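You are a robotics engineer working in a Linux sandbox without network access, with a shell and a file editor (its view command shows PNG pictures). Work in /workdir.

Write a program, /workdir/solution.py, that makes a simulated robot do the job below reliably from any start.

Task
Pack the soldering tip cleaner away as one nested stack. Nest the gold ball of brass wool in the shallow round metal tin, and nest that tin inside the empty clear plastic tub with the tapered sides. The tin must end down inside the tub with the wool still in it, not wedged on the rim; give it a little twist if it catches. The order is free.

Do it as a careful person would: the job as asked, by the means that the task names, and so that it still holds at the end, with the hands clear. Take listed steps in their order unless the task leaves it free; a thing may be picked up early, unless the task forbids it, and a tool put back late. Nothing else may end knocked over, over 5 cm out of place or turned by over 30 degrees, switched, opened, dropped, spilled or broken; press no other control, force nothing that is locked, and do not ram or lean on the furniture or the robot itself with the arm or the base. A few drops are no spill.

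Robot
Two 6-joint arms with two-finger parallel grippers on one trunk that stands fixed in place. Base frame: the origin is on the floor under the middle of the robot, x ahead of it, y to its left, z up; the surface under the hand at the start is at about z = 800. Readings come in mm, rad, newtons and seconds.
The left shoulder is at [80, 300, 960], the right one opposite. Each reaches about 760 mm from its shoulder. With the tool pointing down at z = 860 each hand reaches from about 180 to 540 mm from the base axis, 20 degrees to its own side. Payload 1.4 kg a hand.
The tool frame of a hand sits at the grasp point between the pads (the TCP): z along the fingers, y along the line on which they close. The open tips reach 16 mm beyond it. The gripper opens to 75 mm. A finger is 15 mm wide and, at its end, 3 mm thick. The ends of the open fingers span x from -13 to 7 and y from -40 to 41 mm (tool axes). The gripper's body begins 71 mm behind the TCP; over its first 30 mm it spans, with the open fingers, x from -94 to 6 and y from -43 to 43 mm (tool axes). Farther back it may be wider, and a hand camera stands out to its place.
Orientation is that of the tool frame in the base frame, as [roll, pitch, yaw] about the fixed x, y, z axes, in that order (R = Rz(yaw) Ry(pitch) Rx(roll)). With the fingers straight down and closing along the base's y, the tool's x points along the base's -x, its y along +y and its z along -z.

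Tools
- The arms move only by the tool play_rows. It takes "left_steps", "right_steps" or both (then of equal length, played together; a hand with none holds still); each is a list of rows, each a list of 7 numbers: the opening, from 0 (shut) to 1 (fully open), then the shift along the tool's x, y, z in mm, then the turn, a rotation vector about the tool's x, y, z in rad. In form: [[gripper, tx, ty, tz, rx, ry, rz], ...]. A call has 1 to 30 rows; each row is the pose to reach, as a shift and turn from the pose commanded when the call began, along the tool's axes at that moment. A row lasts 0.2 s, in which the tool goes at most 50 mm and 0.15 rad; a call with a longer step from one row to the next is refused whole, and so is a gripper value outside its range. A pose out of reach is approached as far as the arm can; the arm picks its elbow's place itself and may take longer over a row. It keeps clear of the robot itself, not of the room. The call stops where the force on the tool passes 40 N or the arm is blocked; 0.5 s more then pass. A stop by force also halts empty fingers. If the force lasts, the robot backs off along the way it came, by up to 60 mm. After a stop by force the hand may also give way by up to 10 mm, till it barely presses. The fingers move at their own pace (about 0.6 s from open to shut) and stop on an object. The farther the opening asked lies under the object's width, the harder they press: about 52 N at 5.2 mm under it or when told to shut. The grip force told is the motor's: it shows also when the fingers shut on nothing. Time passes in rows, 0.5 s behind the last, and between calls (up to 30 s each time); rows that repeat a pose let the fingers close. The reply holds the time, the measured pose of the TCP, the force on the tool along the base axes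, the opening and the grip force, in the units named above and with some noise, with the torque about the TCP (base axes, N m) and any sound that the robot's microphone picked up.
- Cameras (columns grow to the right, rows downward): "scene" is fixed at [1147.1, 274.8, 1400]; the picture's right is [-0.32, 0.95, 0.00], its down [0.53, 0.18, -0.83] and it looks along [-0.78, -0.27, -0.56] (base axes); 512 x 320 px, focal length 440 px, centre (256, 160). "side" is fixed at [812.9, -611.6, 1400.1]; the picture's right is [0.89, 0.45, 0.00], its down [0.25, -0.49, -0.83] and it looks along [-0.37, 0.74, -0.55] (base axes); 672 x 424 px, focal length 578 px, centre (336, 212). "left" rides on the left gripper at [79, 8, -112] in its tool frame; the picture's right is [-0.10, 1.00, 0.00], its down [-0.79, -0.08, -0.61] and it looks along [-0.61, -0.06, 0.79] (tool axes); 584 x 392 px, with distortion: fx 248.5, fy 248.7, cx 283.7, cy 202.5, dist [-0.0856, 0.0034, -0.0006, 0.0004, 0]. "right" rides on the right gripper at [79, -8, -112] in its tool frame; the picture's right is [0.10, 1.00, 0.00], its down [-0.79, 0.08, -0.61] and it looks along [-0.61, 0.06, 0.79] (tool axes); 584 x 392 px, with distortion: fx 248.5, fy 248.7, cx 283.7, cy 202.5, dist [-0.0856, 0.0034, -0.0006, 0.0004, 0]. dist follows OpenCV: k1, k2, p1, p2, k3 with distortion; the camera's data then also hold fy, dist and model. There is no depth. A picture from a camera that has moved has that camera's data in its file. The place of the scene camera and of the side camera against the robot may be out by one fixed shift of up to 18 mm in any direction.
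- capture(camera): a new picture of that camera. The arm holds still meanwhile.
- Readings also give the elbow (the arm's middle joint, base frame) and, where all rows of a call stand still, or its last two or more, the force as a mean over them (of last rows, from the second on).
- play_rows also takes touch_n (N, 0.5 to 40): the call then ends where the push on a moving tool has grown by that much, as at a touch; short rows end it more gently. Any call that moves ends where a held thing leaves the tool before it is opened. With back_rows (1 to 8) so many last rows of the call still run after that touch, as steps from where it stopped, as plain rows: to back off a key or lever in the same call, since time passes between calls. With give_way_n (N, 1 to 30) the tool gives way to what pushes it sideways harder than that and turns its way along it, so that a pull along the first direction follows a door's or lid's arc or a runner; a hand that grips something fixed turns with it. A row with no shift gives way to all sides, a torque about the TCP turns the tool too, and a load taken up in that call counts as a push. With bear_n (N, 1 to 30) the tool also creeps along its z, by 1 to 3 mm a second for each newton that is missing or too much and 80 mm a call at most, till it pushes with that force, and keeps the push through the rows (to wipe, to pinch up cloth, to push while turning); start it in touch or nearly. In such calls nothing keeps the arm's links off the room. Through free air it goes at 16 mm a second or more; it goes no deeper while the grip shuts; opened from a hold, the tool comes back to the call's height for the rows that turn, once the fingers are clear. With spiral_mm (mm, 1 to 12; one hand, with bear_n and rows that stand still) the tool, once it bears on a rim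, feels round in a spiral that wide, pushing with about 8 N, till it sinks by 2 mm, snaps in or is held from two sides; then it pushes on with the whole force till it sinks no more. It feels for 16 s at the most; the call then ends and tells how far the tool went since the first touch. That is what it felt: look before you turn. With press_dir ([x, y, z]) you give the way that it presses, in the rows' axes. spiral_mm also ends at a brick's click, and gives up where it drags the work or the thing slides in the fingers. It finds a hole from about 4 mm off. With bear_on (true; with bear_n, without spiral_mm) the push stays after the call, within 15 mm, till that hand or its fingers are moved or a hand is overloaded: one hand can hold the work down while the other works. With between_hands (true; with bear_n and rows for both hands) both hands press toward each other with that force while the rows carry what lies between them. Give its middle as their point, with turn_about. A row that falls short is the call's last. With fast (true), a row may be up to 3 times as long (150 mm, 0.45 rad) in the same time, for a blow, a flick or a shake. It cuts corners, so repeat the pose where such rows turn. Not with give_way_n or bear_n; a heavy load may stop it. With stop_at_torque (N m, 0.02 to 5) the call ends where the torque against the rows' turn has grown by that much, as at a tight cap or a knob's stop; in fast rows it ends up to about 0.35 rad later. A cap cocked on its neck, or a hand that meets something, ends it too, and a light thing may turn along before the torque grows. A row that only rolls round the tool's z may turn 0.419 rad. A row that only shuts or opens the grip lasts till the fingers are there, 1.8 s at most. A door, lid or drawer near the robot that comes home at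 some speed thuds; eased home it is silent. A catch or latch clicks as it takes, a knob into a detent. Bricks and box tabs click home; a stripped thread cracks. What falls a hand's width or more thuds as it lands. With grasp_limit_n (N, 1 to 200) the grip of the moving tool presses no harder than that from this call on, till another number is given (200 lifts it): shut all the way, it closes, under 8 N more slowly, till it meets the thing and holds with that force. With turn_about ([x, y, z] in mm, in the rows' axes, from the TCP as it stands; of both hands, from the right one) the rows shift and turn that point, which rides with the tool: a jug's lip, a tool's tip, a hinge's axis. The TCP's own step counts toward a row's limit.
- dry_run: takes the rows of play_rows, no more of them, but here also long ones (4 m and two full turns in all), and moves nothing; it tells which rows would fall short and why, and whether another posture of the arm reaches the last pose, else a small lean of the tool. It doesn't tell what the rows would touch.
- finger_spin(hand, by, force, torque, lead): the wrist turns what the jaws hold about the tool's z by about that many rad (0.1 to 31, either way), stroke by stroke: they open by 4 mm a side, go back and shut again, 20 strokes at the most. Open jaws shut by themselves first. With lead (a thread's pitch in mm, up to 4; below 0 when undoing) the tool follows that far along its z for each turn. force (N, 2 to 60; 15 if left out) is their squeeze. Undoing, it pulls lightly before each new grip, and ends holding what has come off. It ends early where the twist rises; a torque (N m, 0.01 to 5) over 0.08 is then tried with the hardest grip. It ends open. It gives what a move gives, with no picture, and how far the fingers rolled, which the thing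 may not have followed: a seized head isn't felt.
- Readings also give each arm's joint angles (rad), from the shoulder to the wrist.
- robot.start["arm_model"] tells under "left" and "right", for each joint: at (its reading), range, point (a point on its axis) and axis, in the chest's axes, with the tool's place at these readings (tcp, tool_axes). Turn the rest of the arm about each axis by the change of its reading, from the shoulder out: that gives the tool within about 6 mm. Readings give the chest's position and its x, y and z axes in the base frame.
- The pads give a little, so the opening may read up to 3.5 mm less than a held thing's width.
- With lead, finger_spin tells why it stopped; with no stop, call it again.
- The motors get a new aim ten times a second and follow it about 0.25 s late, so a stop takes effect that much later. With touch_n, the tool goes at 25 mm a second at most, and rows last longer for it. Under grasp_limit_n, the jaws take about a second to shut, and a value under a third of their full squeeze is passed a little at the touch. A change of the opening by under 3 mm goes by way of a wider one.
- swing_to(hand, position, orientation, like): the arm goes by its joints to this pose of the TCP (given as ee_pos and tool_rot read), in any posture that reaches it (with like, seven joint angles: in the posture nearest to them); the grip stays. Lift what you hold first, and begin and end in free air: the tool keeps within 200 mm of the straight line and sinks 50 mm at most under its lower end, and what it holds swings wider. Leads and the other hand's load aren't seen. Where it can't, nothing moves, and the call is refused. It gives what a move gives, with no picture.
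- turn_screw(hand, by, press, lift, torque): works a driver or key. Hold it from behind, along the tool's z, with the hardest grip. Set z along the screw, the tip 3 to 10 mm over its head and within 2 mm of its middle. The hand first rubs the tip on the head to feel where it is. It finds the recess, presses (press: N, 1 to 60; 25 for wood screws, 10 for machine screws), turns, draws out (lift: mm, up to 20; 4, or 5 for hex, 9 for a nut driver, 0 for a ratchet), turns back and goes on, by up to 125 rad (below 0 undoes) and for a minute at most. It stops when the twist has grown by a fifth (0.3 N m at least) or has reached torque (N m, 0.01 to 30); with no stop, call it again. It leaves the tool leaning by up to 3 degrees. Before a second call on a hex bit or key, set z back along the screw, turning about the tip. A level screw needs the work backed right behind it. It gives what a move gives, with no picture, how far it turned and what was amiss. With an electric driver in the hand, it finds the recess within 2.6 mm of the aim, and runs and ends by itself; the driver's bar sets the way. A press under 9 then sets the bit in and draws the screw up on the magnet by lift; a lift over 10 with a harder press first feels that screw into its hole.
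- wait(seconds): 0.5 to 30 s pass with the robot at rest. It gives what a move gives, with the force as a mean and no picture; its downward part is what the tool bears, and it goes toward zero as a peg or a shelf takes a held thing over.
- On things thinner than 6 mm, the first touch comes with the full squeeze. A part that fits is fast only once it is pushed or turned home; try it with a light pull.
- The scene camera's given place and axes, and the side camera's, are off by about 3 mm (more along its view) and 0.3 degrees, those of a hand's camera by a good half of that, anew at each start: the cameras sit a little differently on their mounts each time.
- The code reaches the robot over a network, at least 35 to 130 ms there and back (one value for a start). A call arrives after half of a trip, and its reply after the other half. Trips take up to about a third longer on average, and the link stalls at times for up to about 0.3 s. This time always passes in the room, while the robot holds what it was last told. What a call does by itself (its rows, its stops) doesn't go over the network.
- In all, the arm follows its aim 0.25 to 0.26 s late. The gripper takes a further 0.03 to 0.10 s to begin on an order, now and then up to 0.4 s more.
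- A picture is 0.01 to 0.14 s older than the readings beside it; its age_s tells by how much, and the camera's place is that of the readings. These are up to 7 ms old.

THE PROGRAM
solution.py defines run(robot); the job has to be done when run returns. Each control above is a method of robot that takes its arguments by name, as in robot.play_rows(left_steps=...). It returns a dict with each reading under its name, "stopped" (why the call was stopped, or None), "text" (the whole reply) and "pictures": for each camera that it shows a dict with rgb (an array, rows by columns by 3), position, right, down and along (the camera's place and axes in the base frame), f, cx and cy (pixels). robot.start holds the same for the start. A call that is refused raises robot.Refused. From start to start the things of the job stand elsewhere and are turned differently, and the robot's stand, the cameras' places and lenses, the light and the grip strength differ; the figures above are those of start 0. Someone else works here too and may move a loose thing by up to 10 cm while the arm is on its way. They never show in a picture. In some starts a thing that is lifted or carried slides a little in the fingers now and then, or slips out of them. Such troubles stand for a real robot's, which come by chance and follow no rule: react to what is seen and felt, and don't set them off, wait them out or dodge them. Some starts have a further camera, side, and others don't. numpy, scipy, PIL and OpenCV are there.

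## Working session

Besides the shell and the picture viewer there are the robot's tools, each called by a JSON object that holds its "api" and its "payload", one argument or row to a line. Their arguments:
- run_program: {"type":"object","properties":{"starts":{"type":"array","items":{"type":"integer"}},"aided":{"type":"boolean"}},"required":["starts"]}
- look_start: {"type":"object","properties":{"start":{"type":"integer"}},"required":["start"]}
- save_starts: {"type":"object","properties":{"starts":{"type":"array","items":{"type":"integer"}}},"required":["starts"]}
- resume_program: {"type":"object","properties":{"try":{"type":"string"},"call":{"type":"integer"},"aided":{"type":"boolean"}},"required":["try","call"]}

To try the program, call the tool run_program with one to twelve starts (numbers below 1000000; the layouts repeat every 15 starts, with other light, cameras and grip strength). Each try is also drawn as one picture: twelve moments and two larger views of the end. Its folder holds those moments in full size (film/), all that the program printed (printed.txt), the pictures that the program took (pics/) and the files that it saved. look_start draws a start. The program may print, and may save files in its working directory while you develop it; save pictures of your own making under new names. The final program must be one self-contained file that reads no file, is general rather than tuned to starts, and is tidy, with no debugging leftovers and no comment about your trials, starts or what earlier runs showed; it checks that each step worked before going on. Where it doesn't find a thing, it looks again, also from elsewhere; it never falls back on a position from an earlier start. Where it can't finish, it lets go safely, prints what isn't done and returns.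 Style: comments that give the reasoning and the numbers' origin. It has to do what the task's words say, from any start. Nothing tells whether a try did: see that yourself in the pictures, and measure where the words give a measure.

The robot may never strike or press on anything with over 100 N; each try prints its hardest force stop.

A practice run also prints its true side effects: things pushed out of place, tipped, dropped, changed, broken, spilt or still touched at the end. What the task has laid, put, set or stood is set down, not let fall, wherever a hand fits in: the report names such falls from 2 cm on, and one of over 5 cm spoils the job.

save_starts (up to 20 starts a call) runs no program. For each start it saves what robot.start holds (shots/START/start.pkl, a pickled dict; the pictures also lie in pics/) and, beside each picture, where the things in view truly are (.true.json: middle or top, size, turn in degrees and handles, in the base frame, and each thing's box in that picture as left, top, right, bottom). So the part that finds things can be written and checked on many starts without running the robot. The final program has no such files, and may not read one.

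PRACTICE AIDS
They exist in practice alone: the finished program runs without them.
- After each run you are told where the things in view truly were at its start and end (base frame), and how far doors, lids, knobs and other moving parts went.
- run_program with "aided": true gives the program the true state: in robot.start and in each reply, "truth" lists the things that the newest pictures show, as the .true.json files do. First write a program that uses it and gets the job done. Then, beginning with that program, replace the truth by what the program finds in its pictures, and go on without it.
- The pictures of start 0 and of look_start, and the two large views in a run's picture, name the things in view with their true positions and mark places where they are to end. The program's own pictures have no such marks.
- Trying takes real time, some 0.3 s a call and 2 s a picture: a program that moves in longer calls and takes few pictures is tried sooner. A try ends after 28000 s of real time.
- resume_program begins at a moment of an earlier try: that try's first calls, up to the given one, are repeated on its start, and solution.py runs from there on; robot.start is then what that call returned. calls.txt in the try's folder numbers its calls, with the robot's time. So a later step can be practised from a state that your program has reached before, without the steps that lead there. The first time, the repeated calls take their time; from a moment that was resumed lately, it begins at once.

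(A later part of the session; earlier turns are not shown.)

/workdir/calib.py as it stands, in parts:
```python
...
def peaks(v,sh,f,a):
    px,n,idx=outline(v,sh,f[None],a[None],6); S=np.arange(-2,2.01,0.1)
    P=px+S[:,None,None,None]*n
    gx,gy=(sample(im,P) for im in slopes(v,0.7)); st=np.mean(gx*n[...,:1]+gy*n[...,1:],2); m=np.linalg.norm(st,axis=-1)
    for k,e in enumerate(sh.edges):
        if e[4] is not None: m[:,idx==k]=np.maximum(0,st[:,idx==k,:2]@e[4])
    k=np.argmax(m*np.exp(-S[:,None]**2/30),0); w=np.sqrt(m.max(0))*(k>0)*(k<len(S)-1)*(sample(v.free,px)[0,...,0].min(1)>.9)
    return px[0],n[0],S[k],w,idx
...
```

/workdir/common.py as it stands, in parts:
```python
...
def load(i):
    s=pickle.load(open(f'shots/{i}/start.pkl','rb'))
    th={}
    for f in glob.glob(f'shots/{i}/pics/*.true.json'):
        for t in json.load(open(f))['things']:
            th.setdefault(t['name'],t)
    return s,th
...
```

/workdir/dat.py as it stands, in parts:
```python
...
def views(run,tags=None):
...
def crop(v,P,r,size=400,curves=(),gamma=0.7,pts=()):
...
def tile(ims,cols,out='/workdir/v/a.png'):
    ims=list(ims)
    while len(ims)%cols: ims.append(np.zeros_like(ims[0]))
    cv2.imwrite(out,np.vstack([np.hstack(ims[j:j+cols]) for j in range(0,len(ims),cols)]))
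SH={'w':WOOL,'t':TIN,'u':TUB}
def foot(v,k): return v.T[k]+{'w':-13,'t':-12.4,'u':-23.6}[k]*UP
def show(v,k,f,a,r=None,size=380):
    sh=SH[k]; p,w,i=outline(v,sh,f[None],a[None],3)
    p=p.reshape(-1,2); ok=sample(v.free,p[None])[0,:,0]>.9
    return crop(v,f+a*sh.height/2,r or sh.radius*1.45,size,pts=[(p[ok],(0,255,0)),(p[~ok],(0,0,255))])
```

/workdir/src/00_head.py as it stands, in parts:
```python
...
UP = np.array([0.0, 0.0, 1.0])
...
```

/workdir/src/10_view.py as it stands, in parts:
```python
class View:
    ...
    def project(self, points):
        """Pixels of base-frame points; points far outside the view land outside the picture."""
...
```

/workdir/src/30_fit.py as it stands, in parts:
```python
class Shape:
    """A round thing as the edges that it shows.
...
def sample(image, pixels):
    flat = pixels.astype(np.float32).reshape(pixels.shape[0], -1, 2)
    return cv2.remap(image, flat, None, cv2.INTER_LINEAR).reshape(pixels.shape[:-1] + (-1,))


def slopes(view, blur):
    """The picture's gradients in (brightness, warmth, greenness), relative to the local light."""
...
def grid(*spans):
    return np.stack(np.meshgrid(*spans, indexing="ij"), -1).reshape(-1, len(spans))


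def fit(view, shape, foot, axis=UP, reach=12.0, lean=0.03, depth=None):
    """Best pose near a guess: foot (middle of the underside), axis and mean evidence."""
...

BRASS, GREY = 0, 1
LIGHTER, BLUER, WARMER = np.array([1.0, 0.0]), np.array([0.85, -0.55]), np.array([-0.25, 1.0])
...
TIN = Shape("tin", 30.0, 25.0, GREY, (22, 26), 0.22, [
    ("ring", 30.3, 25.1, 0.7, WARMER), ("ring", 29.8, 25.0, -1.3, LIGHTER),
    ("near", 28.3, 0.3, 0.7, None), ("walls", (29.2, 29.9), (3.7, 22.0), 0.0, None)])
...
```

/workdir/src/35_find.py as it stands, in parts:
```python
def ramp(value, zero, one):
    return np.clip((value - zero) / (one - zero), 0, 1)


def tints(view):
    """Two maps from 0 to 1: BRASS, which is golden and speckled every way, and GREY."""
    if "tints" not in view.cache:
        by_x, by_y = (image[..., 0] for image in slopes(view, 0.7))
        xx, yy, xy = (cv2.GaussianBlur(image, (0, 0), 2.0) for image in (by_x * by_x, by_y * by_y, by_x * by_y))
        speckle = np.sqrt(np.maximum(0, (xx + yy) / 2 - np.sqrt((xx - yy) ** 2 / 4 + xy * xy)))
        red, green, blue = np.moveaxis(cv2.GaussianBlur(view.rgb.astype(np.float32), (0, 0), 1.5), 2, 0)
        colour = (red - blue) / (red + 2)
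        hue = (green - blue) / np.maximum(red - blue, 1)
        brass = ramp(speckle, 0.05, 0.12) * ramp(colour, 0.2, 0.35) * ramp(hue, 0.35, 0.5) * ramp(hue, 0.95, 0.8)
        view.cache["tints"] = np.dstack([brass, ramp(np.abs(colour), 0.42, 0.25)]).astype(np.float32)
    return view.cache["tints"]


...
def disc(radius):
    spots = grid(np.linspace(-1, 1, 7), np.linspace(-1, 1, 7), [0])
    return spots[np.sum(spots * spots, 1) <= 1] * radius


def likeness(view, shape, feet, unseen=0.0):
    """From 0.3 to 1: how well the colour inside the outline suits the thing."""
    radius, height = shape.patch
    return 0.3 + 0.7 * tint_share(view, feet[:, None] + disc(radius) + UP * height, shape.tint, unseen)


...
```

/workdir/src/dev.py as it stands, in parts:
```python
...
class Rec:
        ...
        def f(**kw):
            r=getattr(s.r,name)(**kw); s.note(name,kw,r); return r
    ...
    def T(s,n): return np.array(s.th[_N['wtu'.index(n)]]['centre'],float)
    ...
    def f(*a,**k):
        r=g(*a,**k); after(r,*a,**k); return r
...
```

```bash
cd /workdir; cat > t18.py <<'E'
import pickle,numpy as np,sys
np.set_printoptions(linewidth=200,suppress=True,precision=2)
D=sum((pickle.load(open(f,'rb')) for f in sys.argv[1:]),[]); D=[d for d in D if not d['rising']]
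print(len(D))
def stat(name,sel,ax):
    w=np.array([d['want'][ax] for d in sel]); g=np.array([d['got'][ax] for d in sel]); s=np.sign(w)+(w==0)
    print('%-34s n %3d want %.1f got %.1f sd %.1f  |  p5 %.1f p95 %.1f'%(name,len(sel),np.mean(w*s),np.mean(g*s),np.std((g-w)*s),*np.percentile((g-w)*s,[5,95])))
rev=lambda d,j:d['way'][j]!=d['way0'][j]
for lo,hi in ((0.1,1.5),(1.5,2.9),(2.9,9)):
    for r in (False,True):
        stat(f'radial {lo}-{hi} rev {r}',[d for d in D if lo<abs(d['want'][0])<=hi and rev(d,3)==r],0)
for r in (False,True): stat(f'radial none rev {r}',[d for d in D if abs(d['want'][0])<0.1 and d['want'][2]<-1 and rev(d,3)==r],0)
for lo,hi in ((0.1,1.5),(1.5,2.9),(2.9,9)):
    for r in (False,True):
        stat(f'lateral {lo}-{hi} rev {r}',[d for d in D if lo<abs(d['want'][1])<=hi and rev(d,0)==r],1)
stat('lateral none',[d for d in D if abs(d['want'][1])<0.1],1)
for lo,hi in ((0.1,2.5),(2.5,4.5),(4.5,9)):
    for r in (False,True):
        stat(f'down {lo}-{hi} rev {r}',[d for d in D if lo<-d['want'][2]<=hi and rev(d,1)==r],2)
stat('down none',[d for d in D if abs(d['want'][2])<0.1],2)
# joint response
X=np.array([np.r_[d['dcmd'][[0,1,3]]] for d in D]); Y=np.array([d['dq'] for d in D])
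print(np.linalg.lstsq(X,Y,rcond=None)[0])
print('jac',np.mean([d['jac'] for d in D],0)/1000)
print('lag pct',np.percentile([d['lag'] for d in D],[5,50,90,95,99]))
E
python3 t18.py n1.pkl n2.pkl
```

```text
988
radial 0.1-1.5 rev False           n 121 want 1.0 got 0.9 sd 1.0  |  p5 -1.3 p95 1.6
radial 0.1-1.5 rev True            n 155 want 1.1 got 1.8 sd 1.3  |  p5 -1.4 p95 3.0
radial 1.5-2.9 rev False           n  80 want 2.0 got 2.2 sd 1.4  |  p5 -2.2 p95 2.2
radial 1.5-2.9 rev True            n 142 want 2.0 got 2.3 sd 1.6  |  p5 -2.4 p95 2.9
radial 2.9-9 rev False             n  37 want 3.0 got 3.2 sd 1.5  |  p5 -1.8 p95 2.5
radial 2.9-9 rev True              n  36 want 3.0 got 2.3 sd 1.3  |  p5 -3.2 p95 1.3
radial none rev False              n 265 want 0.0 got 0.3 sd 1.1  |  p5 -1.5 p95 2.2
radial none rev True               n 131 want 0.0 got 0.8 sd 1.6  |  p5 -2.0 p95 3.2
lateral 0.1-1.5 rev False          n  88 want 1.0 got 0.9 sd 0.7  |  p5 -1.2 p95 1.1
lateral 0.1-1.5 rev True           n 103 want 1.0 got 1.8 sd 0.6  |  p5 -0.0 p95 1.7
lateral 1.5-2.9 rev False          n  40 want 2.1 got 1.7 sd 0.7  |  p5 -1.2 p95 0.8
lateral 1.5-2.9 rev True           n  18 want 1.9 got 2.2 sd 0.7  |  p5 -0.8 p95 1.4
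lateral 2.9-9 rev False            n   9 want 3.0 got 2.5 sd 0.7  |  p5 -1.4 p95 0.4
numpy/_core/fromnumeric.py:3860: RuntimeWarning: Mean of empty slice.
  return _methods._mean(a, axis=axis, dtype=dtype,
numpy/_core/_methods.py:144: RuntimeWarning: invalid value encountered in scalar divide
  ret = ret.dtype.type(ret / rcount)
numpy/_core/_methods.py:222: RuntimeWarning: Degrees of freedom <= 0 for slice
  ret = _var(a, axis=axis, dtype=dtype, out=out, ddof=ddof,
numpy/_core/_methods.py:180: RuntimeWarning: invalid value encountered in divide
  arrmean = um.true_divide(arrmean, div, out=arrmean,
numpy/_core/_methods.py:214: RuntimeWarning: invalid value encountered in scalar divide
  ret = ret.dtype.type(ret / rcount)
Traceback (most recent call last):
  File "/workdir/t18.py", line 15, in <module>
    stat(f'lateral {lo}-{hi} rev {r}',[d for d in D if lo<abs(d['want'][1])<=hi and rev(d,0)==r],1)
    ~~~~^^^^^^^^^^^^^^^^^^^^^^^^^^^^^^^^^^^^^^^^^^^^^^^^^^^^^^^^^^^^^^^^^^^^^^^^^^^^^^^^^^^^^^^^^^^
  File "/workdir/t18.py", line 7, in stat
    print('%-34s n %3d want %.1f got %.1f sd %.1f  |  p5 %.1f p95 %.1f'%(name,len(sel),np.mean(w*s),np.mean(g*s),np.std((g-w)*s),*np.percentile((g-w)*s,[5,95])))
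                                                                                                                                  ~~~~~~~~~~~~~^^^^^^^^^^^^^^^^
IndexError: index -1 is out of bounds for axis 0 with size 0
```

```bash
cd /workdir; sed -i 's/^def stat(name,sel,ax):/def stat(name,sel,ax):\n    if not sel: return/' t18.py; python3 t18.py n1.pkl n2.pkl | tail -19
cat > t19.py <<'E'
import pickle,numpy as np,sys
np.set_printoptions(linewidth=200,suppress=True,precision=2)
D=sum((pickle.load(open(f,'rb')) for f in sys.argv[1:]),[]); D=[d for d in D if not d['rising']]
rev=lambda d,j:d['way'][j]!=d['way0'][j]
for name,sel in (('wrist rev',[d for d in D if rev(d,3) and not rev(d,1)]),('wrist same',[d for d in D if not rev(d,3) and not rev(d,1)])):
    for down in (False,True):
        S=[d for d in sel if (d['want'][2]<-1)==down and d['lag']<16]
        X=np.array([[d['dcmd'][3]*1e3,d['dcmd'][1]*1e3,d['way'][3]] for d in S]); Y=np.array([[d['got'][0],d['got'][2]] for d in S])
        c=np.linalg.lstsq(X,Y,rcond=None)[0]; print(name,'down',down,len(S),c.T.ravel(),'sd',(Y-X@c).std(0))
E
python3 t19.py n1.pkl n2.pkl
```

```text
lateral 0.1-1.5 rev False          n  88 want 1.0 got 0.9 sd 0.7  |  p5 -1.2 p95 1.1
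lateral 0.1-1.5 rev True           n 103 want 1.0 got 1.8 sd 0.6  |  p5 -0.0 p95 1.7
lateral 1.5-2.9 rev False          n  40 want 2.1 got 1.7 sd 0.7  |  p5 -1.2 p95 0.8
lateral 1.5-2.9 rev True           n  18 want 1.9 got 2.2 sd 0.7  |  p5 -0.8 p95 1.4
lateral 2.9-9 rev False            n   9 want 3.0 got 2.5 sd 0.7  |  p5 -1.4 p95 0.4
lateral none                       n 730 want 0.0 got -0.0 sd 0.4  |  p5 -0.6 p95 0.6
down 0.1-2.5 rev False             n 360 want 2.1 got 2.0 sd 1.9  |  p5 -2.4 p95 3.4
down 2.5-4.5 rev False             n 202 want 3.5 got 3.2 sd 2.3  |  p5 -3.7 p95 3.7
down 2.5-4.5 rev True              n   6 want 3.6 got 1.6 sd 2.2  |  p5 -5.0 p95 1.1
down 4.5-9 rev False               n 322 want 5.0 got 4.3 sd 2.4  |  p5 -4.4 p95 3.2
down 4.5-9 rev True                n  11 want 5.0 got 3.8 sd 2.0  |  p5 -3.4 p95 1.8
down none                          n  87 want 0.0 got -0.4 sd 2.0  |  p5 -3.7 p95 2.6
[[ 0.64 -0.06  0.05  0.02  0.05  0.03]
 [-0.    0.64  0.04 -0.24 -0.   -0.  ]
 [ 0.   -0.09  0.14  0.5   0.   -0.  ]]
jac [[-0.   -0.1  -0.25 -0.2  -0.    0.  ]
 [ 0.02  0.    0.    0.   -0.    0.  ]
 [ 0.   -0.6  -0.39 -0.14  0.    0.  ]]
lag pct [ 2.78  7.62 12.   14.89 21.17]
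wrist rev down False 30 [-0.1  -0.25 -1.21 -0.1  -0.98 -1.6 ] sd [0.95 1.72]
wrist rev down True 411 [-0.15 -0.1   0.54 -0.13 -0.63  0.64] sd [1.04 2.02]
wrist same down False 49 [-0.24 -0.26 -0.09 -0.17 -0.65  0.02] sd [0.86 1.11]
wrist same down True 437 [-0.17 -0.06 -0.31 -0.05 -0.49 -0.55] sd [1.08 2.04]
```

```bash
cd /workdir; grep -l "ool[-0-9,]*/1[0-9][0-9]" runs/*/notes.txt; for f in $(grep -l "ool[-0-9,]*/1[0-9][0-9]" runs/*/notes.txt); do grep -v "fit \|match\|search\|aimed" $f | cut -c1-170 | tail -22; done; cat shots/0/pics/000_scene.true.json | python3 -c "
import json,sys
d=json.load(sys.stdin); d=d['things'] if isinstance(d,dict) else d
for x in d:
    if x['name'] in('brass wool','tip cleaner tin','plastic tub'): print(x)"
```

```text
runs/010_start5/notes.txt
runs/011_start1/notes.txt
runs/018_start5/notes.txt
mount left [-0.8  0.2  0.2] 795.4 [80, 61, 131, 65, 49, 154]
mount right [ 0.8  3.2 -2.5] 795.6 [100, 66, 175, 84, 71, 157]
w right tilt 47.0 True [ 0.8  0.4 -0.1] ool663,-47,813/0 tin572,135,812/0 tub692,173,824/0
grip 49.0 ool662,-43,813/0 tin572,135,812/0 tub692,173,824/0 in tool [ 6.8  4.1 16.3]
lift 49.0 ool661,-43,845/1 tin572,135,812/0 tub692,173,824/0 [ 0.4 -0.3 -0.1]
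carry 0.0 ool622,95,813/180 tin572,135,812/0 tub692,173,824/0 [ 18.6  21.9 -35.2]
down [ 2.   1.2 -0.5] [-4.7, -4.2, 2.2] ool600,31,838/0 tin612,38,812/0 tub642,173,824/0
    w down 2 t [-5.9 -4.3 -2.7] [ 0.1 -0.7] 0.37
   held [12.3 -0.4 24.9] [-1.  -0.8] 0.36 rel err [-6.9 -3.9  1.7] 50.0 ool600,31,838/0 tin612,38,812/0 tub642,173,824/0
down [ 2.6  1.3 -0.2] [-1.9, -2.1, 3.5] ool603,33,838/1 tin612,38,812/0 tub642,173,824/0
    w low t [-5.1 -4.6 -3.3] [-0.3  0.3] 0.34
   held [16.1 -2.4 15.5] [-1.1  0.9] 0.5 rel err [ 0.8  2.8 -3.2] 50.0 ool603,33,838/1 tin612,38,812/0 tub642,173,824/0
open 55.1 ool612,38,830/54 tin612,38,812/0 tub642,173,824/0
up ool612,38,830/54 tin612,38,812/0 tub642,173,824/0
    t dst u [-16.2   2.7  -5.2] [2.7 0.1] 0.36
    t far t [-11.9   7.6  -4.6] [ 1.4 -0.6] 0.38
    t pick 60 t [-7.9  7.9 -0.6] [ 1.5 -0.6] 0.39
    t pick 60 t [-7.6  7.5 -0.1] [ 1.3 -0.4] 0.4
    t pick 30 t [-6.5  6.  -0.1] [ 1.5 -0.5] 0.38
    t pick 0 t [-5.5  3.7 -1.8] [ 2.3 -0.3] 0.38
    t pick 0 t [-5.5  3.3 -2. ] [1. 0.] 0.36
t left tilt 35.0 True tip-foot [ 0.9  1.  15.7] ool612,38,830/54 tin612,38,812/0 tub642,173,824/0
    t grip t [-6.3  3.7 -2.9] [1.1 0.1] 0.32
grip 57.1 ool614,36,830/53 tin614,36,813/0 tub642,173,824/0 in tool [14.  -2.4 29.5]
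    t lift t [ 1.3  3.  -5. ] [1.  0.1] 0.53
lift 52.7 ool546,55,840/87 tin603,70,813/1 tub642,173,824/0 [57.3 25.8 65.4]
    t carry 0 u [-8.5  2.5  1.7] [ 2.2 -0.5] 0.38
   held [58.  25.3 68.2] [ 1.1 -0.5] 0.14 rel err [-18.  -41.5 -40.9] 0.0 ool559,71,825/128 tin606,70,812/0 tub642,173,824/0
81 mount [ 1.8  0.3 -3.9]
91 mount [-0.9 -2.9  0.9]
99 TROUBLE locate the wool is out of sight ool512,47,813/180 tin573,131,812/0 tub692,173,824/0
108 mount [-0.5 -2.6  1. ]
118 mount [ 2.8 -0.4 -3.7]
126 TROUBLE locate the wool is out of sight ool512,47,813/180 tin573,131,812/0 tub692,173,824/0
135 mount [ 2.1  0.4 -3.8]
145 mount [-0.9 -3.4  1.3]
155 TROUBLE locate the wool is out of sight ool512,47,813/180 tin573,131,812/0 tub692,173,824/0
164 mount [ 1.9 -0.  -3.6]
174 mount [-0.8 -2.8  0.9]
182 TROUBLE locate the wool is out of sight ool512,47,813/180 tin573,131,812/0 tub692,173,824/0
191 mount [-0.8 -2.8  1.3]
201 mount [ 2.3  0.1 -3.6]
209 TROUBLE locate the wool is out of sight ool512,47,813/180 tin573,131,812/0 tub692,173,824/0
218 mount [ 2.5  0.3 -3.9]
228 mount [-0.7 -2.6  0.9]
238 TROUBLE locate the wool is out of sight ool512,47,813/180 tin573,131,812/0 tub692,173,824/0
247 mount [ 2.   0.  -3.5]
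257 mount [-0.9 -2.8  1. ]
265 TROUBLE locate the wool is out of sight ool512,47,813/180 tin573,131,812/0 tub692,173,824/0
269 END ool512,47,813/180 tin573,131,812/0 tub692,173,824/0
{'name': 'brass wool', 'centre': [623.0, -120.0, 813.0], 'size': [52.0, 52.0, 26.0], 'yaw': -136.0, 'tilt': 0, 'foot_top_z': [800.0, 826.0], 'box': [139, 212, 167, 239]}
{'name': 'tip cleaner tin', 'centre': [630.0, 0.0, 812.0], 'size': [60.0, 60.0, 25.0], 'yaw': -90.0, 'tilt': 0, 'foot_top_z': [800.0, 825.0], 'box': [191, 226, 226, 259]}
{'name': 'plastic tub', 'centre': [642.0, 123.0, 824.0], 'size': [86.0, 86.0, 47.0], 'yaw': -137.0, 'tilt': 0, 'foot_top_z': [800.0, 847.0], 'box': [244, 231, 298, 285]}
```

```bash
cd /workdir; cat dat.py; grep -n "fit\|search" runs/018_start5/notes.txt | sed -n '20,62p' | cut -c1-120; grep -v "fit \|match\|search\|aimed" runs/018_start5/notes.txt | head -14 | cut -c1-170
```

```text
import pickle,sys,glob,numpy as np,time,os
np.set_printoptions(linewidth=200,suppress=True,precision=1)
exec(''.join(open(f).read() for f in sorted(glob.glob('/workdir/src/[0-9]*.py'))))
FULL={'w':'brass wool','t':'tip cleaner tin','u':'plastic tub'}
def views(run,tags=None):
    L=pickle.load(open(run+'/log.pkl','rb')); out=[]
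    for i,e in enumerate(L):
        if e['name']=='capture' and 'view' in e and (tags is None or e['tag'] in tags):
            h=e['kw']['camera']; v=View(e['reply']['pictures'][h]); v.place,v.axes=e['view']['place'],e['view']['axes']
            v.tag,v.tcp,v.tool,v.side,v.width,v.i,v.run=e['tag'],e['tcp'],e['tool'],h,e['width'],i,run
            v.T={k:np.array(e['truth'][n]['centre'],float) for k,n in FULL.items() if n in e['truth']}
            v.tilt={k:e['truth'][n]['tilt'] for k,n in FULL.items() if n in e['truth']}
            v.hide_fingers(v.tcp,v.tool,v.width); out.append(v)
    return out
def crop(v,P,r,size=400,curves=(),gamma=0.7,pts=()):
    c=v.project(P); d=(P-v.place)@v.axes[:,2]; h=r*v.focal[0]/d; s=size/(2*h)
    M=np.array([[-s,0,size/2+s*c[0]],[0,-s,size/2+s*c[1]]])
    im=cv2.warpAffine((255*(v.rgb[:,:,::-1]/255.)**gamma).astype(np.uint8),M,(size,size),flags=cv2.INTER_CUBIC)
    for cu,col in curves:
        for u in v.project(cu)@M[:,:2].T+M[:,2]:
            if np.abs(u).max()<5000: cv2.circle(im,(int(round(u[0])),int(round(u[1]))),1,col,-1)
    for cu,col in pts:
        for u in cu@M[:,:2].T+M[:,2]:
            if np.abs(u).max()<5000: cv2.circle(im,(int(round(u[0])),int(round(u[1]))),1,col,-1)
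    cv2.putText(im,v.run.split('_')[-1][5:]+' '+v.tag,(3,14),0,0.5,(0,255,255),1)
    return im
def tile(ims,cols,out='/workdir/v/a.png'):
    ims=list(ims)
    while len(ims)%cols: ims.append(np.zeros_like(ims[0]))
    cv2.imwrite(out,np.vstack([np.hstack(ims[j:j+cols]) for j in range(0,len(ims),cols)]))
SH={'w':WOOL,'t':TIN,'u':TUB}
def foot(v,k): return v.T[k]+{'w':-13,'t':-12.4,'u':-23.6}[k]*UP
def show(v,k,f,a,r=None,size=380):
    sh=SH[k]; p,w,i=outline(v,sh,f[None],a[None],3)
    p=p.reshape(-1,2); ok=sample(v.free,p[None])[0,:,0]>.9
    return crop(v,f+a*sh.height/2,r or sh.radius*1.45,size,pts=[(p[ok],(0,255,0)),(p[~ok],(0,0,255))])
30:68    fit locate full [-116.2 -113.5    4.7] [0. 0.] 0.0 1.0
31:70    fit locate full [ 2.8 -0.9  1.4] [0.1 0.5] 0.38 0.33
32:70   search 1 full 0.0 [-116.2 -113.5    4.7]
33:70    fit locate full [-115.3 -113.5    2.4] [-0.   0.1] 0.0 0.98
34:72    fit locate full [8.4 2.4 2.9] [-0.7 -0.4] 0.37 0.3
35:72   search 1 full 0.0 [-116.2 -113.5    4.7]
36:72    fit locate full [-115.1 -123.4   -2.3] [0. 0.] 0.01 0.78
39:81   search 4 wool 0.07 [ 263. -102.    3.]
40:81   search 4 tin 0.22 [-0.5 -3.5  3.4]
41:81   search 4 full 0.05 [ -10.5 -201.     3.4]
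42:81   search 4 tub 0.12 [ 3.  -5.5  2.6]
44:91   search 4 wool 0.08 [ 63.  -79.5   3. ]
45:91   search 4 tin 0.37 [-3.  -6.   3.4]
46:91   search 4 full 0.09 [ -18.  -163.5    3.4]
47:91   search 4 tub 0.14 [-2.  -5.5  2.6]
48:93    fit locate tin [ 0.4 -1.   2. ] [-0.4 -0.3] 0.43 1.0
49:95    fit locate wool [ 51.4 -59.7  26.9] [1.2 1.2] 0.14 0.44
50:95   search 1 wool 0.06 [ 55.5 -94.5   3. ]
51:95    fit locate wool [  83.3 -103.5   -5.7] [-0.6 -0.5] 0.09 0.61
52:97    fit locate wool [ 84.9 -93.  -11.3] [0.4 0.1] 0.13 0.64
53:97   search 1 wool 0.09 [ 65.5 -84.5   3. ]
54:97    fit locate wool [ 85.5 -93.6 -12. ] [ 0.6 -0.1] 0.13 0.64
55:99    fit locate wool [ 58.4 -88.2  18.4] [-0.2 -0.7] 0.15 0.42
56:99   search 1 wool 0.05 [ 70.5 -89.5   3. ]
57:99    fit locate wool [115.2 -99.6  -7.9] [ 0.4 -0.4] 0.15 0.35
60:108   search 4 wool 0.09 [ 60.5 -77.    3. ]
61:108   search 4 tin 0.33 [-5.5  1.5  3.4]
62:108   search 4 full 0.09 [ -20.5 -156.     3.4]
63:108   search 4 tub 0.19 [-7.  -3.   2.6]
65:118   search 4 wool 0.1 [ 178.  -249.5    3. ]
66:118   search 4 tin 0.22 [  2.  -16.    3.4]
67:118   search 4 full 0.06 [   9.5 -211.     3.4]
68:118   search 4 tub 0.11 [  0.5 -15.5   2.6]
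69:120    fit locate tin [8.6 2.2 4.7] [-1.5  0.1] 0.38 0.85
70:122    fit locate wool [ 182.9 -251.1   -8.6] [0.1 1.2] 0.16 0.37
71:122   search 1 wool 0.06 [ 293. -157.    3.]
72:122    fit locate wool [ 293.7 -156.2   14.8] [-0.4  1.1] 0.22 0.36
73:124    fit locate wool [ 145.5 -218.6   11.5] [-0.3  0.6] 0.15 0.34
74:124   search 1 wool 0.04 [ 280.5 -162.     3. ]
75:124    fit locate wool [ 298.9 -147.8    7.5] [ 1.1 -0.5] 0.19 0.36
76:126    fit locate wool [ 178.5 -250.2    0.7] [-0.1 -0.3] 0.16 0.42
77:126   search 1 wool 0.09 [  63.  -154.5    3. ]
78:126    fit locate wool [  65.8 -155.7    1.1] [-1.7  0.4] 0.15 0.62
9 mount [ 2.2  0.2 -3.7]
19 mount [-0.5 -2.7  1.3]
45 PICKED wool right tilt 48 skew -0.0 tips up 10.2 fwd -1.4 lat 0.4 w 49.0 ool665,-47,813/1 tin572,135,812/0 tub692,173,824/0
52 sunk True [ 0.5  0.8 -4.4] ool572,136,840/1 tin572,135,812/0 tub692,173,824/0
53 sunk True [-0.1  0.4 -4.7] ool572,136,840/1 tin572,135,812/0 tub692,173,824/0
59 sunk True [-2.5 -1.7 -0.3] ool570,134,831/3 tin568,133,812/0 tub692,173,824/0
66 RELEASED ool512,47,813/180 tin573,131,813/0 tub692,173,824/0
72 TROUBLE locate the tin with the wool is out of sight ool512,47,813/180 tin573,131,812/0 tub692,173,824/0
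81 mount [ 1.8  0.3 -3.9]
91 mount [-0.9 -2.9  0.9]
99 TROUBLE locate the wool is out of sight ool512,47,813/180 tin573,131,812/0 tub692,173,824/0
108 mount [-0.5 -2.6  1. ]
118 mount [ 2.8 -0.4 -3.7]
126 TROUBLE locate the wool is out of sight ool512,47,813/180 tin573,131,812/0 tub692,173,824/0
```

```bash
cd /workdir; cat > t20.py <<'E'
from dat import *
V=[v for v in views('runs/018_start5',('survey',)) if 72<v.i<92]
ims=[]
for v in V:
    im=cv2.resize((255*(v.rgb[::-1,::-1,::-1]/255.)**0.7).astype(np.uint8),None,fx=0.68,fy=0.68,interpolation=cv2.INTER_AREA); ims.append(im)
    ims[-1]=np.vstack([im,crop(v,v.T['w'],60,im.shape[1])[70:330]])
tile(ims,4)
E
python3 t20.py
```

```text
(no output)
```

View /workdir/v/a.png

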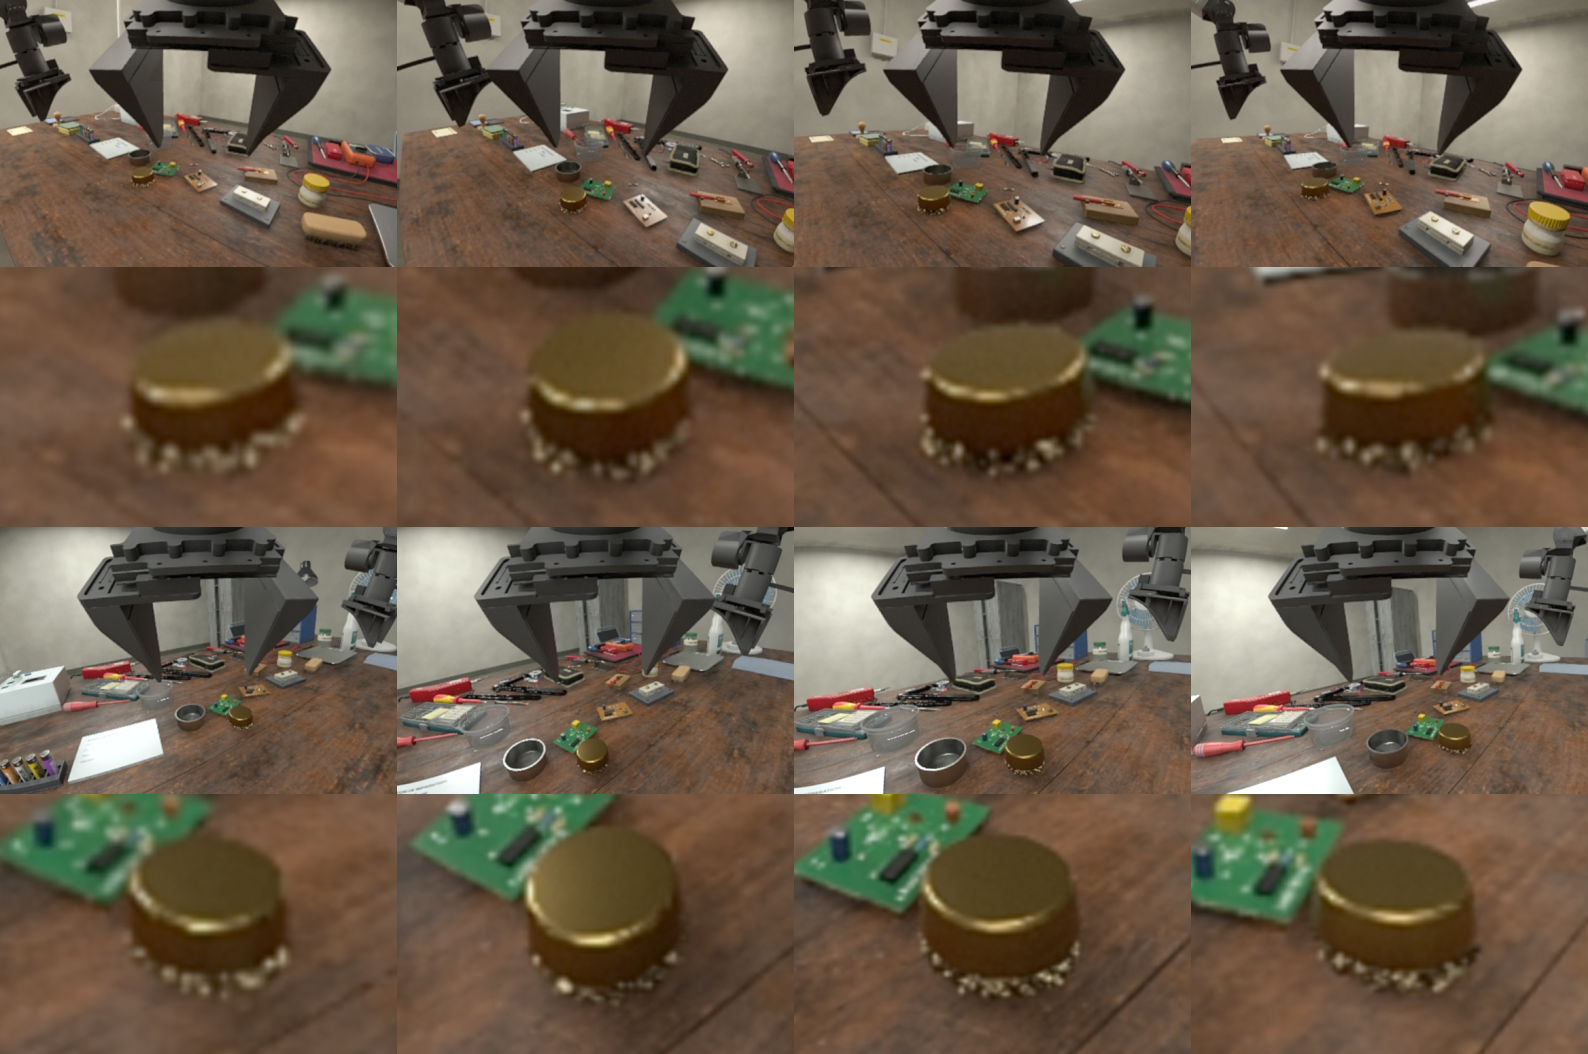

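```bash
cd /workdir; cat > t21.py <<'E'
import pickle,numpy as np,sys
D=sum((pickle.load(open(f,'rb')) for f in sys.argv[1:]),[])
st=0; prev=None; peaks=[]
for d in D:
    if prev is None or d['run']!=prev['run'] or d['i']!=prev['i']+1 or d['rising']: st=0
    if not d['rising']:
        st=0 if -d['got'][2]>1.0 else st-d['want'][2]
        peaks.append((round(st,1),d['run'],d['i'],d['tag'],round(d['lag'],1)))
    prev=d
for p in sorted(peaks,reverse=True)[:40]: print(p)
E
python3 t21.py n1.pkl n2.pkl
```

```text
(np.float64(32.0), '023_start14', 60, 'lower_into', np.float64(24.5))
(np.float64(28.5), '023_start14', 59, 'lower_into', np.float64(20.9))
(np.float64(24.8), '023_start14', 58, 'lower_into', np.float64(17.7))
(np.float64(21.8), '022_start0', 56, 'lower_into', np.float64(25.5))
(np.float64(21.3), '023_start14', 57, 'lower_into', np.float64(18.9))
(np.float64(19.7), '022_start0', 55, 'lower_into', np.float64(23.4))
(np.float64(18.0), '023_start14', 121, 'set_down', np.float64(25.1))
(np.float64(17.9), '023_start14', 56, 'lower_into', np.float64(15.8))
(np.float64(17.4), '022_start0', 54, 'lower_into', np.float64(21.6))
(np.float64(16.0), '023_start14', 120, 'set_down', np.float64(23.3))
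(np.float64(15.0), '022_start0', 53, 'lower_into', np.float64(19.3))
(np.float64(14.4), '023_start14', 55, 'lower_into', np.float64(17.8))
(np.float64(14.0), '023_start14', 119, 'set_down', np.float64(21.6))
(np.float64(12.6), '022_start0', 52, 'lower_into', np.float64(16.9))
(np.float64(12.0), '023_start14', 118, 'set_down', np.float64(19.8))
(np.float64(10.9), '023_start14', 54, 'lower_into', np.float64(15.1))
(np.float64(10.1), '022_start0', 51, 'lower_into', np.float64(18.4))
(np.float64(10.0), '023_start6', 88, 'pick', np.float64(10.6))
(np.float64(10.0), '023_start14', 117, 'set_down', np.float64(17.7))
(np.float64(8.0), '023_start14', 116, 'set_down', np.float64(19.2))
(np.float64(7.6), '022_start0', 50, 'lower_into', np.float64(15.7))
(np.float64(7.4), '023_start14', 53, 'lower_into', np.float64(17.4))
(np.float64(7.2), '023_start14', 173, 'lower_into', np.float64(7.5))
(np.float64(6.5), '023_start10', 100, 'aim', np.float64(9.4))
(np.float64(6.0), '023_start14', 215, 'pick', np.float64(11.7))
(np.float64(6.0), '023_start14', 115, 'set_down', np.float64(16.7))
(np.float64(6.0), '022_start5', 59, 'aim', np.float64(10.7))
(np.float64(5.4), '023_start14', 22, 'pick', np.float64(8.9))
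(np.float64(5.1), '022_start0', 49, 'lower_into', np.float64(17.2))
(np.float64(5.0), '023_start8', 86, 'pick', np.float64(8.7))
(np.float64(5.0), '023_start8', 78, 'pick', np.float64(11.2))
(np.float64(5.0), '023_start7', 110, 'lower_into', np.float64(10.9))
(np.float64(5.0), '023_start6', 87, 'pick', np.float64(6.0))
(np.float64(5.0), '023_start3', 160, 'pick', np.float64(6.7))
(np.float64(5.0), '023_start3', 113, 'pick', np.float64(8.1))
(np.float64(5.0), '023_start2', 105, 'pick', np.float64(9.8))
(np.float64(5.0), '023_start14', 209, 'pick', np.float64(9.0))
(np.float64(5.0), '023_start14', 108, 'set_down', np.float64(13.0))
(np.float64(5.0), '023_start14', 90, 'aim', np.float64(23.3))
(np.float64(5.0), '023_start14', 64, 'aim', np.float64(17.3))
```

```bash
cd /workdir; cat > t22.py <<'E'
from dat import *
def feats(v):
    by_x, by_y = (image[..., 0] for image in slopes(v, 0.7))
    xx, yy, xy = (cv2.GaussianBlur(image, (0, 0), 2.0) for image in (by_x * by_x, by_y * by_y, by_x * by_y))
    speckle = np.sqrt(np.maximum(0, (xx + yy) / 2 - np.sqrt((xx - yy) ** 2 / 4 + xy * xy)))
    red, green, blue = np.moveaxis(cv2.GaussianBlur(v.rgb.astype(np.float32), (0, 0), 1.5), 2, 0)
    return np.dstack([speckle,(red - blue) / (red + 2),(green - blue) / np.maximum(red - blue, 1),red]).astype(np.float32)
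np.set_printoptions(precision=2)
V=[v for v in views('runs/018_start5',('survey',)) if 72<v.i<92]
for v in V:
    p=v.project(v.T['w']+UP*16+disc(14)); f=sample(feats(v),p[None])[0]; print(v.side,np.median(f,0),f.std(0))
# side wall of upright wool, for the colour cast of different starts; and table
for run in sorted(glob.glob('runs/02[23]_*')):
    v=views(run,('survey',))[2]; F=feats(v)
    top=np.median(sample(F,v.project(v.T['w']+UP*16+disc(14))[None])[0],0)
    tab=sample(F,v.project(grid(np.arange(430,520,5.),np.arange(-200,0,5.),[800]))[None])[0]
    print(run,'top',top,'table',np.median(tab,0),np.percentile(tab[:,2],[5,95]))
E
python3 t22.py
```

```text
right [ 0.02  0.66  0.6  70.94] [0.01 0.03 0.01 2.33]
right [ 0.01  0.71  0.61 63.  ] [0.01 0.01 0.01 2.61]
right [ 0.01  0.63  0.6  65.19] [0.01 0.03 0.02 2.06]
right [ 0.02  0.58  0.58 67.95] [0.02 0.02 0.04 2.91]
left [ 0.02  0.7   0.64 50.79] [0.02 0.02 0.01 2.99]
left [ 0.01  0.67  0.65 65.6 ] [ 0.01  0.03  0.   11.14]
left [ 0.01  0.71  0.64 49.95] [0.   0.02 0.   2.5 ]
left [ 0.01  0.68  0.64 52.31] [0.01 0.02 0.   0.79]
runs/022_start0 top [ 0.26  0.5   0.59 92.76] table [ 0.02  0.5   0.35 92.63] [0.   0.38]
runs/022_start1 top [ 0.26  0.47  0.59 74.61] table [0. 0. 0. 0.] [0.   0.37]
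runs/022_start4 top [  0.19   0.51   0.55 105.82] table [ 0.02  0.19  0.33 77.01] [0.   0.37]
runs/022_start5 top [ 0.21  0.51  0.59 89.02] table [0. 0. 0. 0.] [0.   0.39]
runs/023_start10 top [  0.11   0.47   0.58 113.08] table [ 0.01  0.38  0.35 70.18] [0.   0.38]
runs/023_start11 top [ 0.22  0.51  0.62 93.27] table [0. 0. 0. 0.] [0.  0.4]
runs/023_start12 top [  0.19   0.48   0.58 111.04] table [0. 0. 0. 0.] [0.   0.37]
runs/023_start13 top [ 0.14  0.49  0.61 98.09] table [ 0.01  0.44  0.35 75.23] [0.   0.38]
runs/023_start14 top [  0.28   0.45   0.58 112.7 ] table [0. 0. 0. 0.] [0.   0.35]
runs/023_start2 top [ 0.19  0.49  0.6  91.93] table [0. 0. 0. 0.] [0.  0.4]
runs/023_start3 top [  0.12   0.47   0.55 120.96] table [0. 0. 0. 0.] [0.   0.51]
runs/023_start6 top [  0.18   0.44   0.58 122.74] table [0.   0.04 0.03 8.88] [0.   0.35]
runs/023_start7 top [  0.21   0.49   0.56 113.84] table [0. 0. 0. 0.] [0.   0.35]
runs/023_start8 top [ 0.11  0.52  0.58 93.  ] table [0. 0. 0. 0.] [0.   0.38]
runs/023_start9 top [  0.22   0.51   0.56 108.14] table [ 0.02  0.46  0.34 84.  ] [0.   0.36]
```

```bash
cd /workdir; python3 - <<'E'
import re
p='src/35_find.py'; s=open(p).read()
s=s.replace('''        view.cache["tints"] = np.dstack([brass, ramp(np.abs(colour), 0.42, 0.25)]).astype(np.float32)''',
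'''        gold = ramp(speckle, 0.1, 0.06) * ramp(colour, 0.4, 0.5) * ramp(hue, 0.45, 0.53) * ramp(hue, 0.8, 0.72)
        view.cache["tints"] = np.dstack([brass, gold, ramp(np.abs(colour), 0.42, 0.25)]).astype(np.float32)''')
open(p,'w').write(s)
p='src/30_fit.py'; s=open(p).read()
s=s.replace("BRASS, GREY = 0, 1","BRASS, GOLD, GREY = range(3)")
open(p,'w').write(s)
E
cat > t23.py <<'E'
from dat import *
V=[v for v in views('runs/018_start5') if v.i>66]
A=Shape("up", 25.0, 26.0, GOLD, (17, 26), 0.19, [("ring", 22.0, 24.6, 1.4, None), ("walls", (24.85, 23.6), (11.5, 23.5), 0.0, BLUER)])
B=Shape("up", 25.0, 26.0, GOLD, (17, 26), 0.19, [("ring", 22.0, 24.6, 1.4, None), ("walls", (24.85, 23.6), (7, 23.5), 0.0, BLUER),("near",24.9,6,0,BLUER)])
ims=[]
for v in V[:34]:
    f=foot(v,'w')+UP*3
    px=v.project(f)
    if not(20<px[0]<560 and 20<px[1]<370): continue
    s=''
    for sh in (A,B):
        g,a,w=fit(v,sh,f,reach=12.); e=g-foot(v,'w'); s+=f' {e} {w:.2f} {likeness(v,sh,g[None])[0]:.2f} |'
    tt=fit(v,TIN,foot(v,'t')+UP*3,reach=12.)
    print(v.i,v.tag,v.side,s,'tin',tt[0]-foot(v,'t'),round(tt[2],2))
    SH['w']=B
    if len(ims)<10 and v.i%3==0: ims.append(show(v,'w',g,a,size=300))
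tile(ims,5)
E
python3 t23.py
```

```text
70 locate right  [11.8  0.4 -6.7] 0.36 0.70 | [15.1  0.5 -9. ] 0.30 0.70 | tin [ 2.6 -0.9  1.6] 0.37
72 locate right  [7.6 0.1 2.3] 0.38 1.00 | [ 9.3  2.5 -0. ] 0.29 1.00 | tin [8.  1.5 3.3] 0.34
75 survey right  [-1.  -8.6  4. ] 0.31 0.88 | [ 8.1  1.9 -3.9] 0.25 0.88 | tin [ 6.6  3.6 -1.9] 0.25
77 survey right  [ 1.  -4.9  2.9] 0.32 0.94 | [ 7.3  0.7 -2.7] 0.26 0.95 | tin [ 5.8  2.3 -0.9] 0.31
79 survey right  [ 3.4 -3.5  0.6] 0.33 0.99 | [ 7.   0.3 -2.4] 0.28 0.98 | tin [ 7.7  4.6 -2.3] 0.28
81 survey right  [ 2.  -8.8  1.8] 0.34 0.87 | [ 6.  -0.8 -2. ] 0.26 0.87 | tin [ 8.4  7.2 -2.8] 0.25
85 survey left  [ 0.8 -3.6  1. ] 0.31 0.89 | [ 19.4 -20.8 -14. ] 0.31 0.97 | tin [ 2.  -4.9  0.3] 0.36
87 survey left  [-0.2 -3.6  2.3] 0.36 1.00 | [ 0.7 -4.3  1.5] 0.28 1.00 | tin [-1.  -3.6  3.1] 0.42
89 survey left  [ 2.1 -5.2  0.2] 0.36 1.00 | [  9.1 -12.5  -5.3] 0.32 1.00 | tin [-1.5 -3.4  3.2] 0.44
91 survey left  [ 1.4 -3.5  1.5] 0.40 1.00 | [ 1.4 -4.1  1.2] 0.31 1.00 | tin [-1.2 -2.9  3.1] 0.37
93 locate left  [ 3.7 -4.2 -2.6] 0.37 1.00 | [ 3.7 -4.2 -2.6] 0.28 1.00 | tin [ 0.  -0.9  2.2] 0.43
102 survey left  [ 1.  -3.7 -1.2] 0.37 0.92 | [ 2.2 -5.3 -2.2] 0.28 0.93 | tin [-0.8 -2.5  1.3] 0.35
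104 survey left  [-2.2  1.1  3.4] 0.38 0.98 | [  7.8 -13.8  -9.2] 0.30 1.00 | tin [-1.9 -2.2  2.2] 0.37
106 survey left  [ 0.1 -3.4 -0.2] 0.40 0.98 | [ 0.4 -2.1  0.4] 0.30 0.98 | tin [-1.3 -1.7  1.5] 0.37
108 survey left  [-0.6 -1.2  0.7] 0.37 0.91 | [ 0.7 -6.2 -1.5] 0.29 0.91 | tin [-0.  -3.1  0.6] 0.33
112 survey right  [  2.6 -13.3   1.5] 0.32 0.85 | [ 4.6 -7.4 -1.5] 0.25 0.88 | tin [11.4  1.5 -5.3] 0.28
114 survey right  [ 7.7 -5.1 -2.1] 0.31 0.96 | [ 9.1 -2.8 -3.5] 0.25 0.97 | tin [11.3  1.2 -5.1] 0.3
116 survey right  [ 9.  -5.4 -3.6] 0.38 0.90 | [10.7 -1.8 -5.1] 0.30 0.91 | tin [11.   1.8 -4.6] 0.27
118 survey right  [11.3  1.  -6.4] 0.37 0.87 | [12.8  5.  -7.7] 0.29 0.88 | tin [10.3 -1.3 -4. ] 0.23
129 survey right  [  0.2 -10.1   1.4] 0.33 0.90 | [ 3.6 -4.  -2.3] 0.26 0.92 | tin [ 8.4  5.1 -6.6] 0.28
131 survey right  [ 2.  -5.7 -0.3] 0.27 0.93 | [ 8.6  3.6 -8. ] 0.23 0.95 | tin [ 6.9  1.9 -4.8] 0.29
133 survey right  [ 7.8  0.9 -5.4] 0.37 0.95 | [ 6.7 -0.5 -4.7] 0.28 0.95 | tin [ 7.1  3.3 -5. ] 0.28
135 survey right  [ 5.7 -2.7 -4.6] 0.34 0.79 | [ 3.7 -7.  -2.7] 0.26 0.80 | tin [ 5.5 -0.2 -3.7] 0.23
139 survey left  [ 3.8 -6.4  0.1] 0.35 0.92 | [ 7.1 -9.5 -2.4] 0.27 0.93 | tin [ 2.  -4.3  4.2] 0.36
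141 survey left  [ 1.9 -3.5  2.6] 0.37 1.00 | [ 1.6 -3.3  3.1] 0.28 1.00 | tin [ 1.1 -4.   5.1] 0.42
143 survey left  [ 3.5 -5.   1.3] 0.40 1.00 | [ 3.8 -5.3  1.1] 0.30 1.00 | tin [ 1.8 -3.6  4.3] 0.4
```

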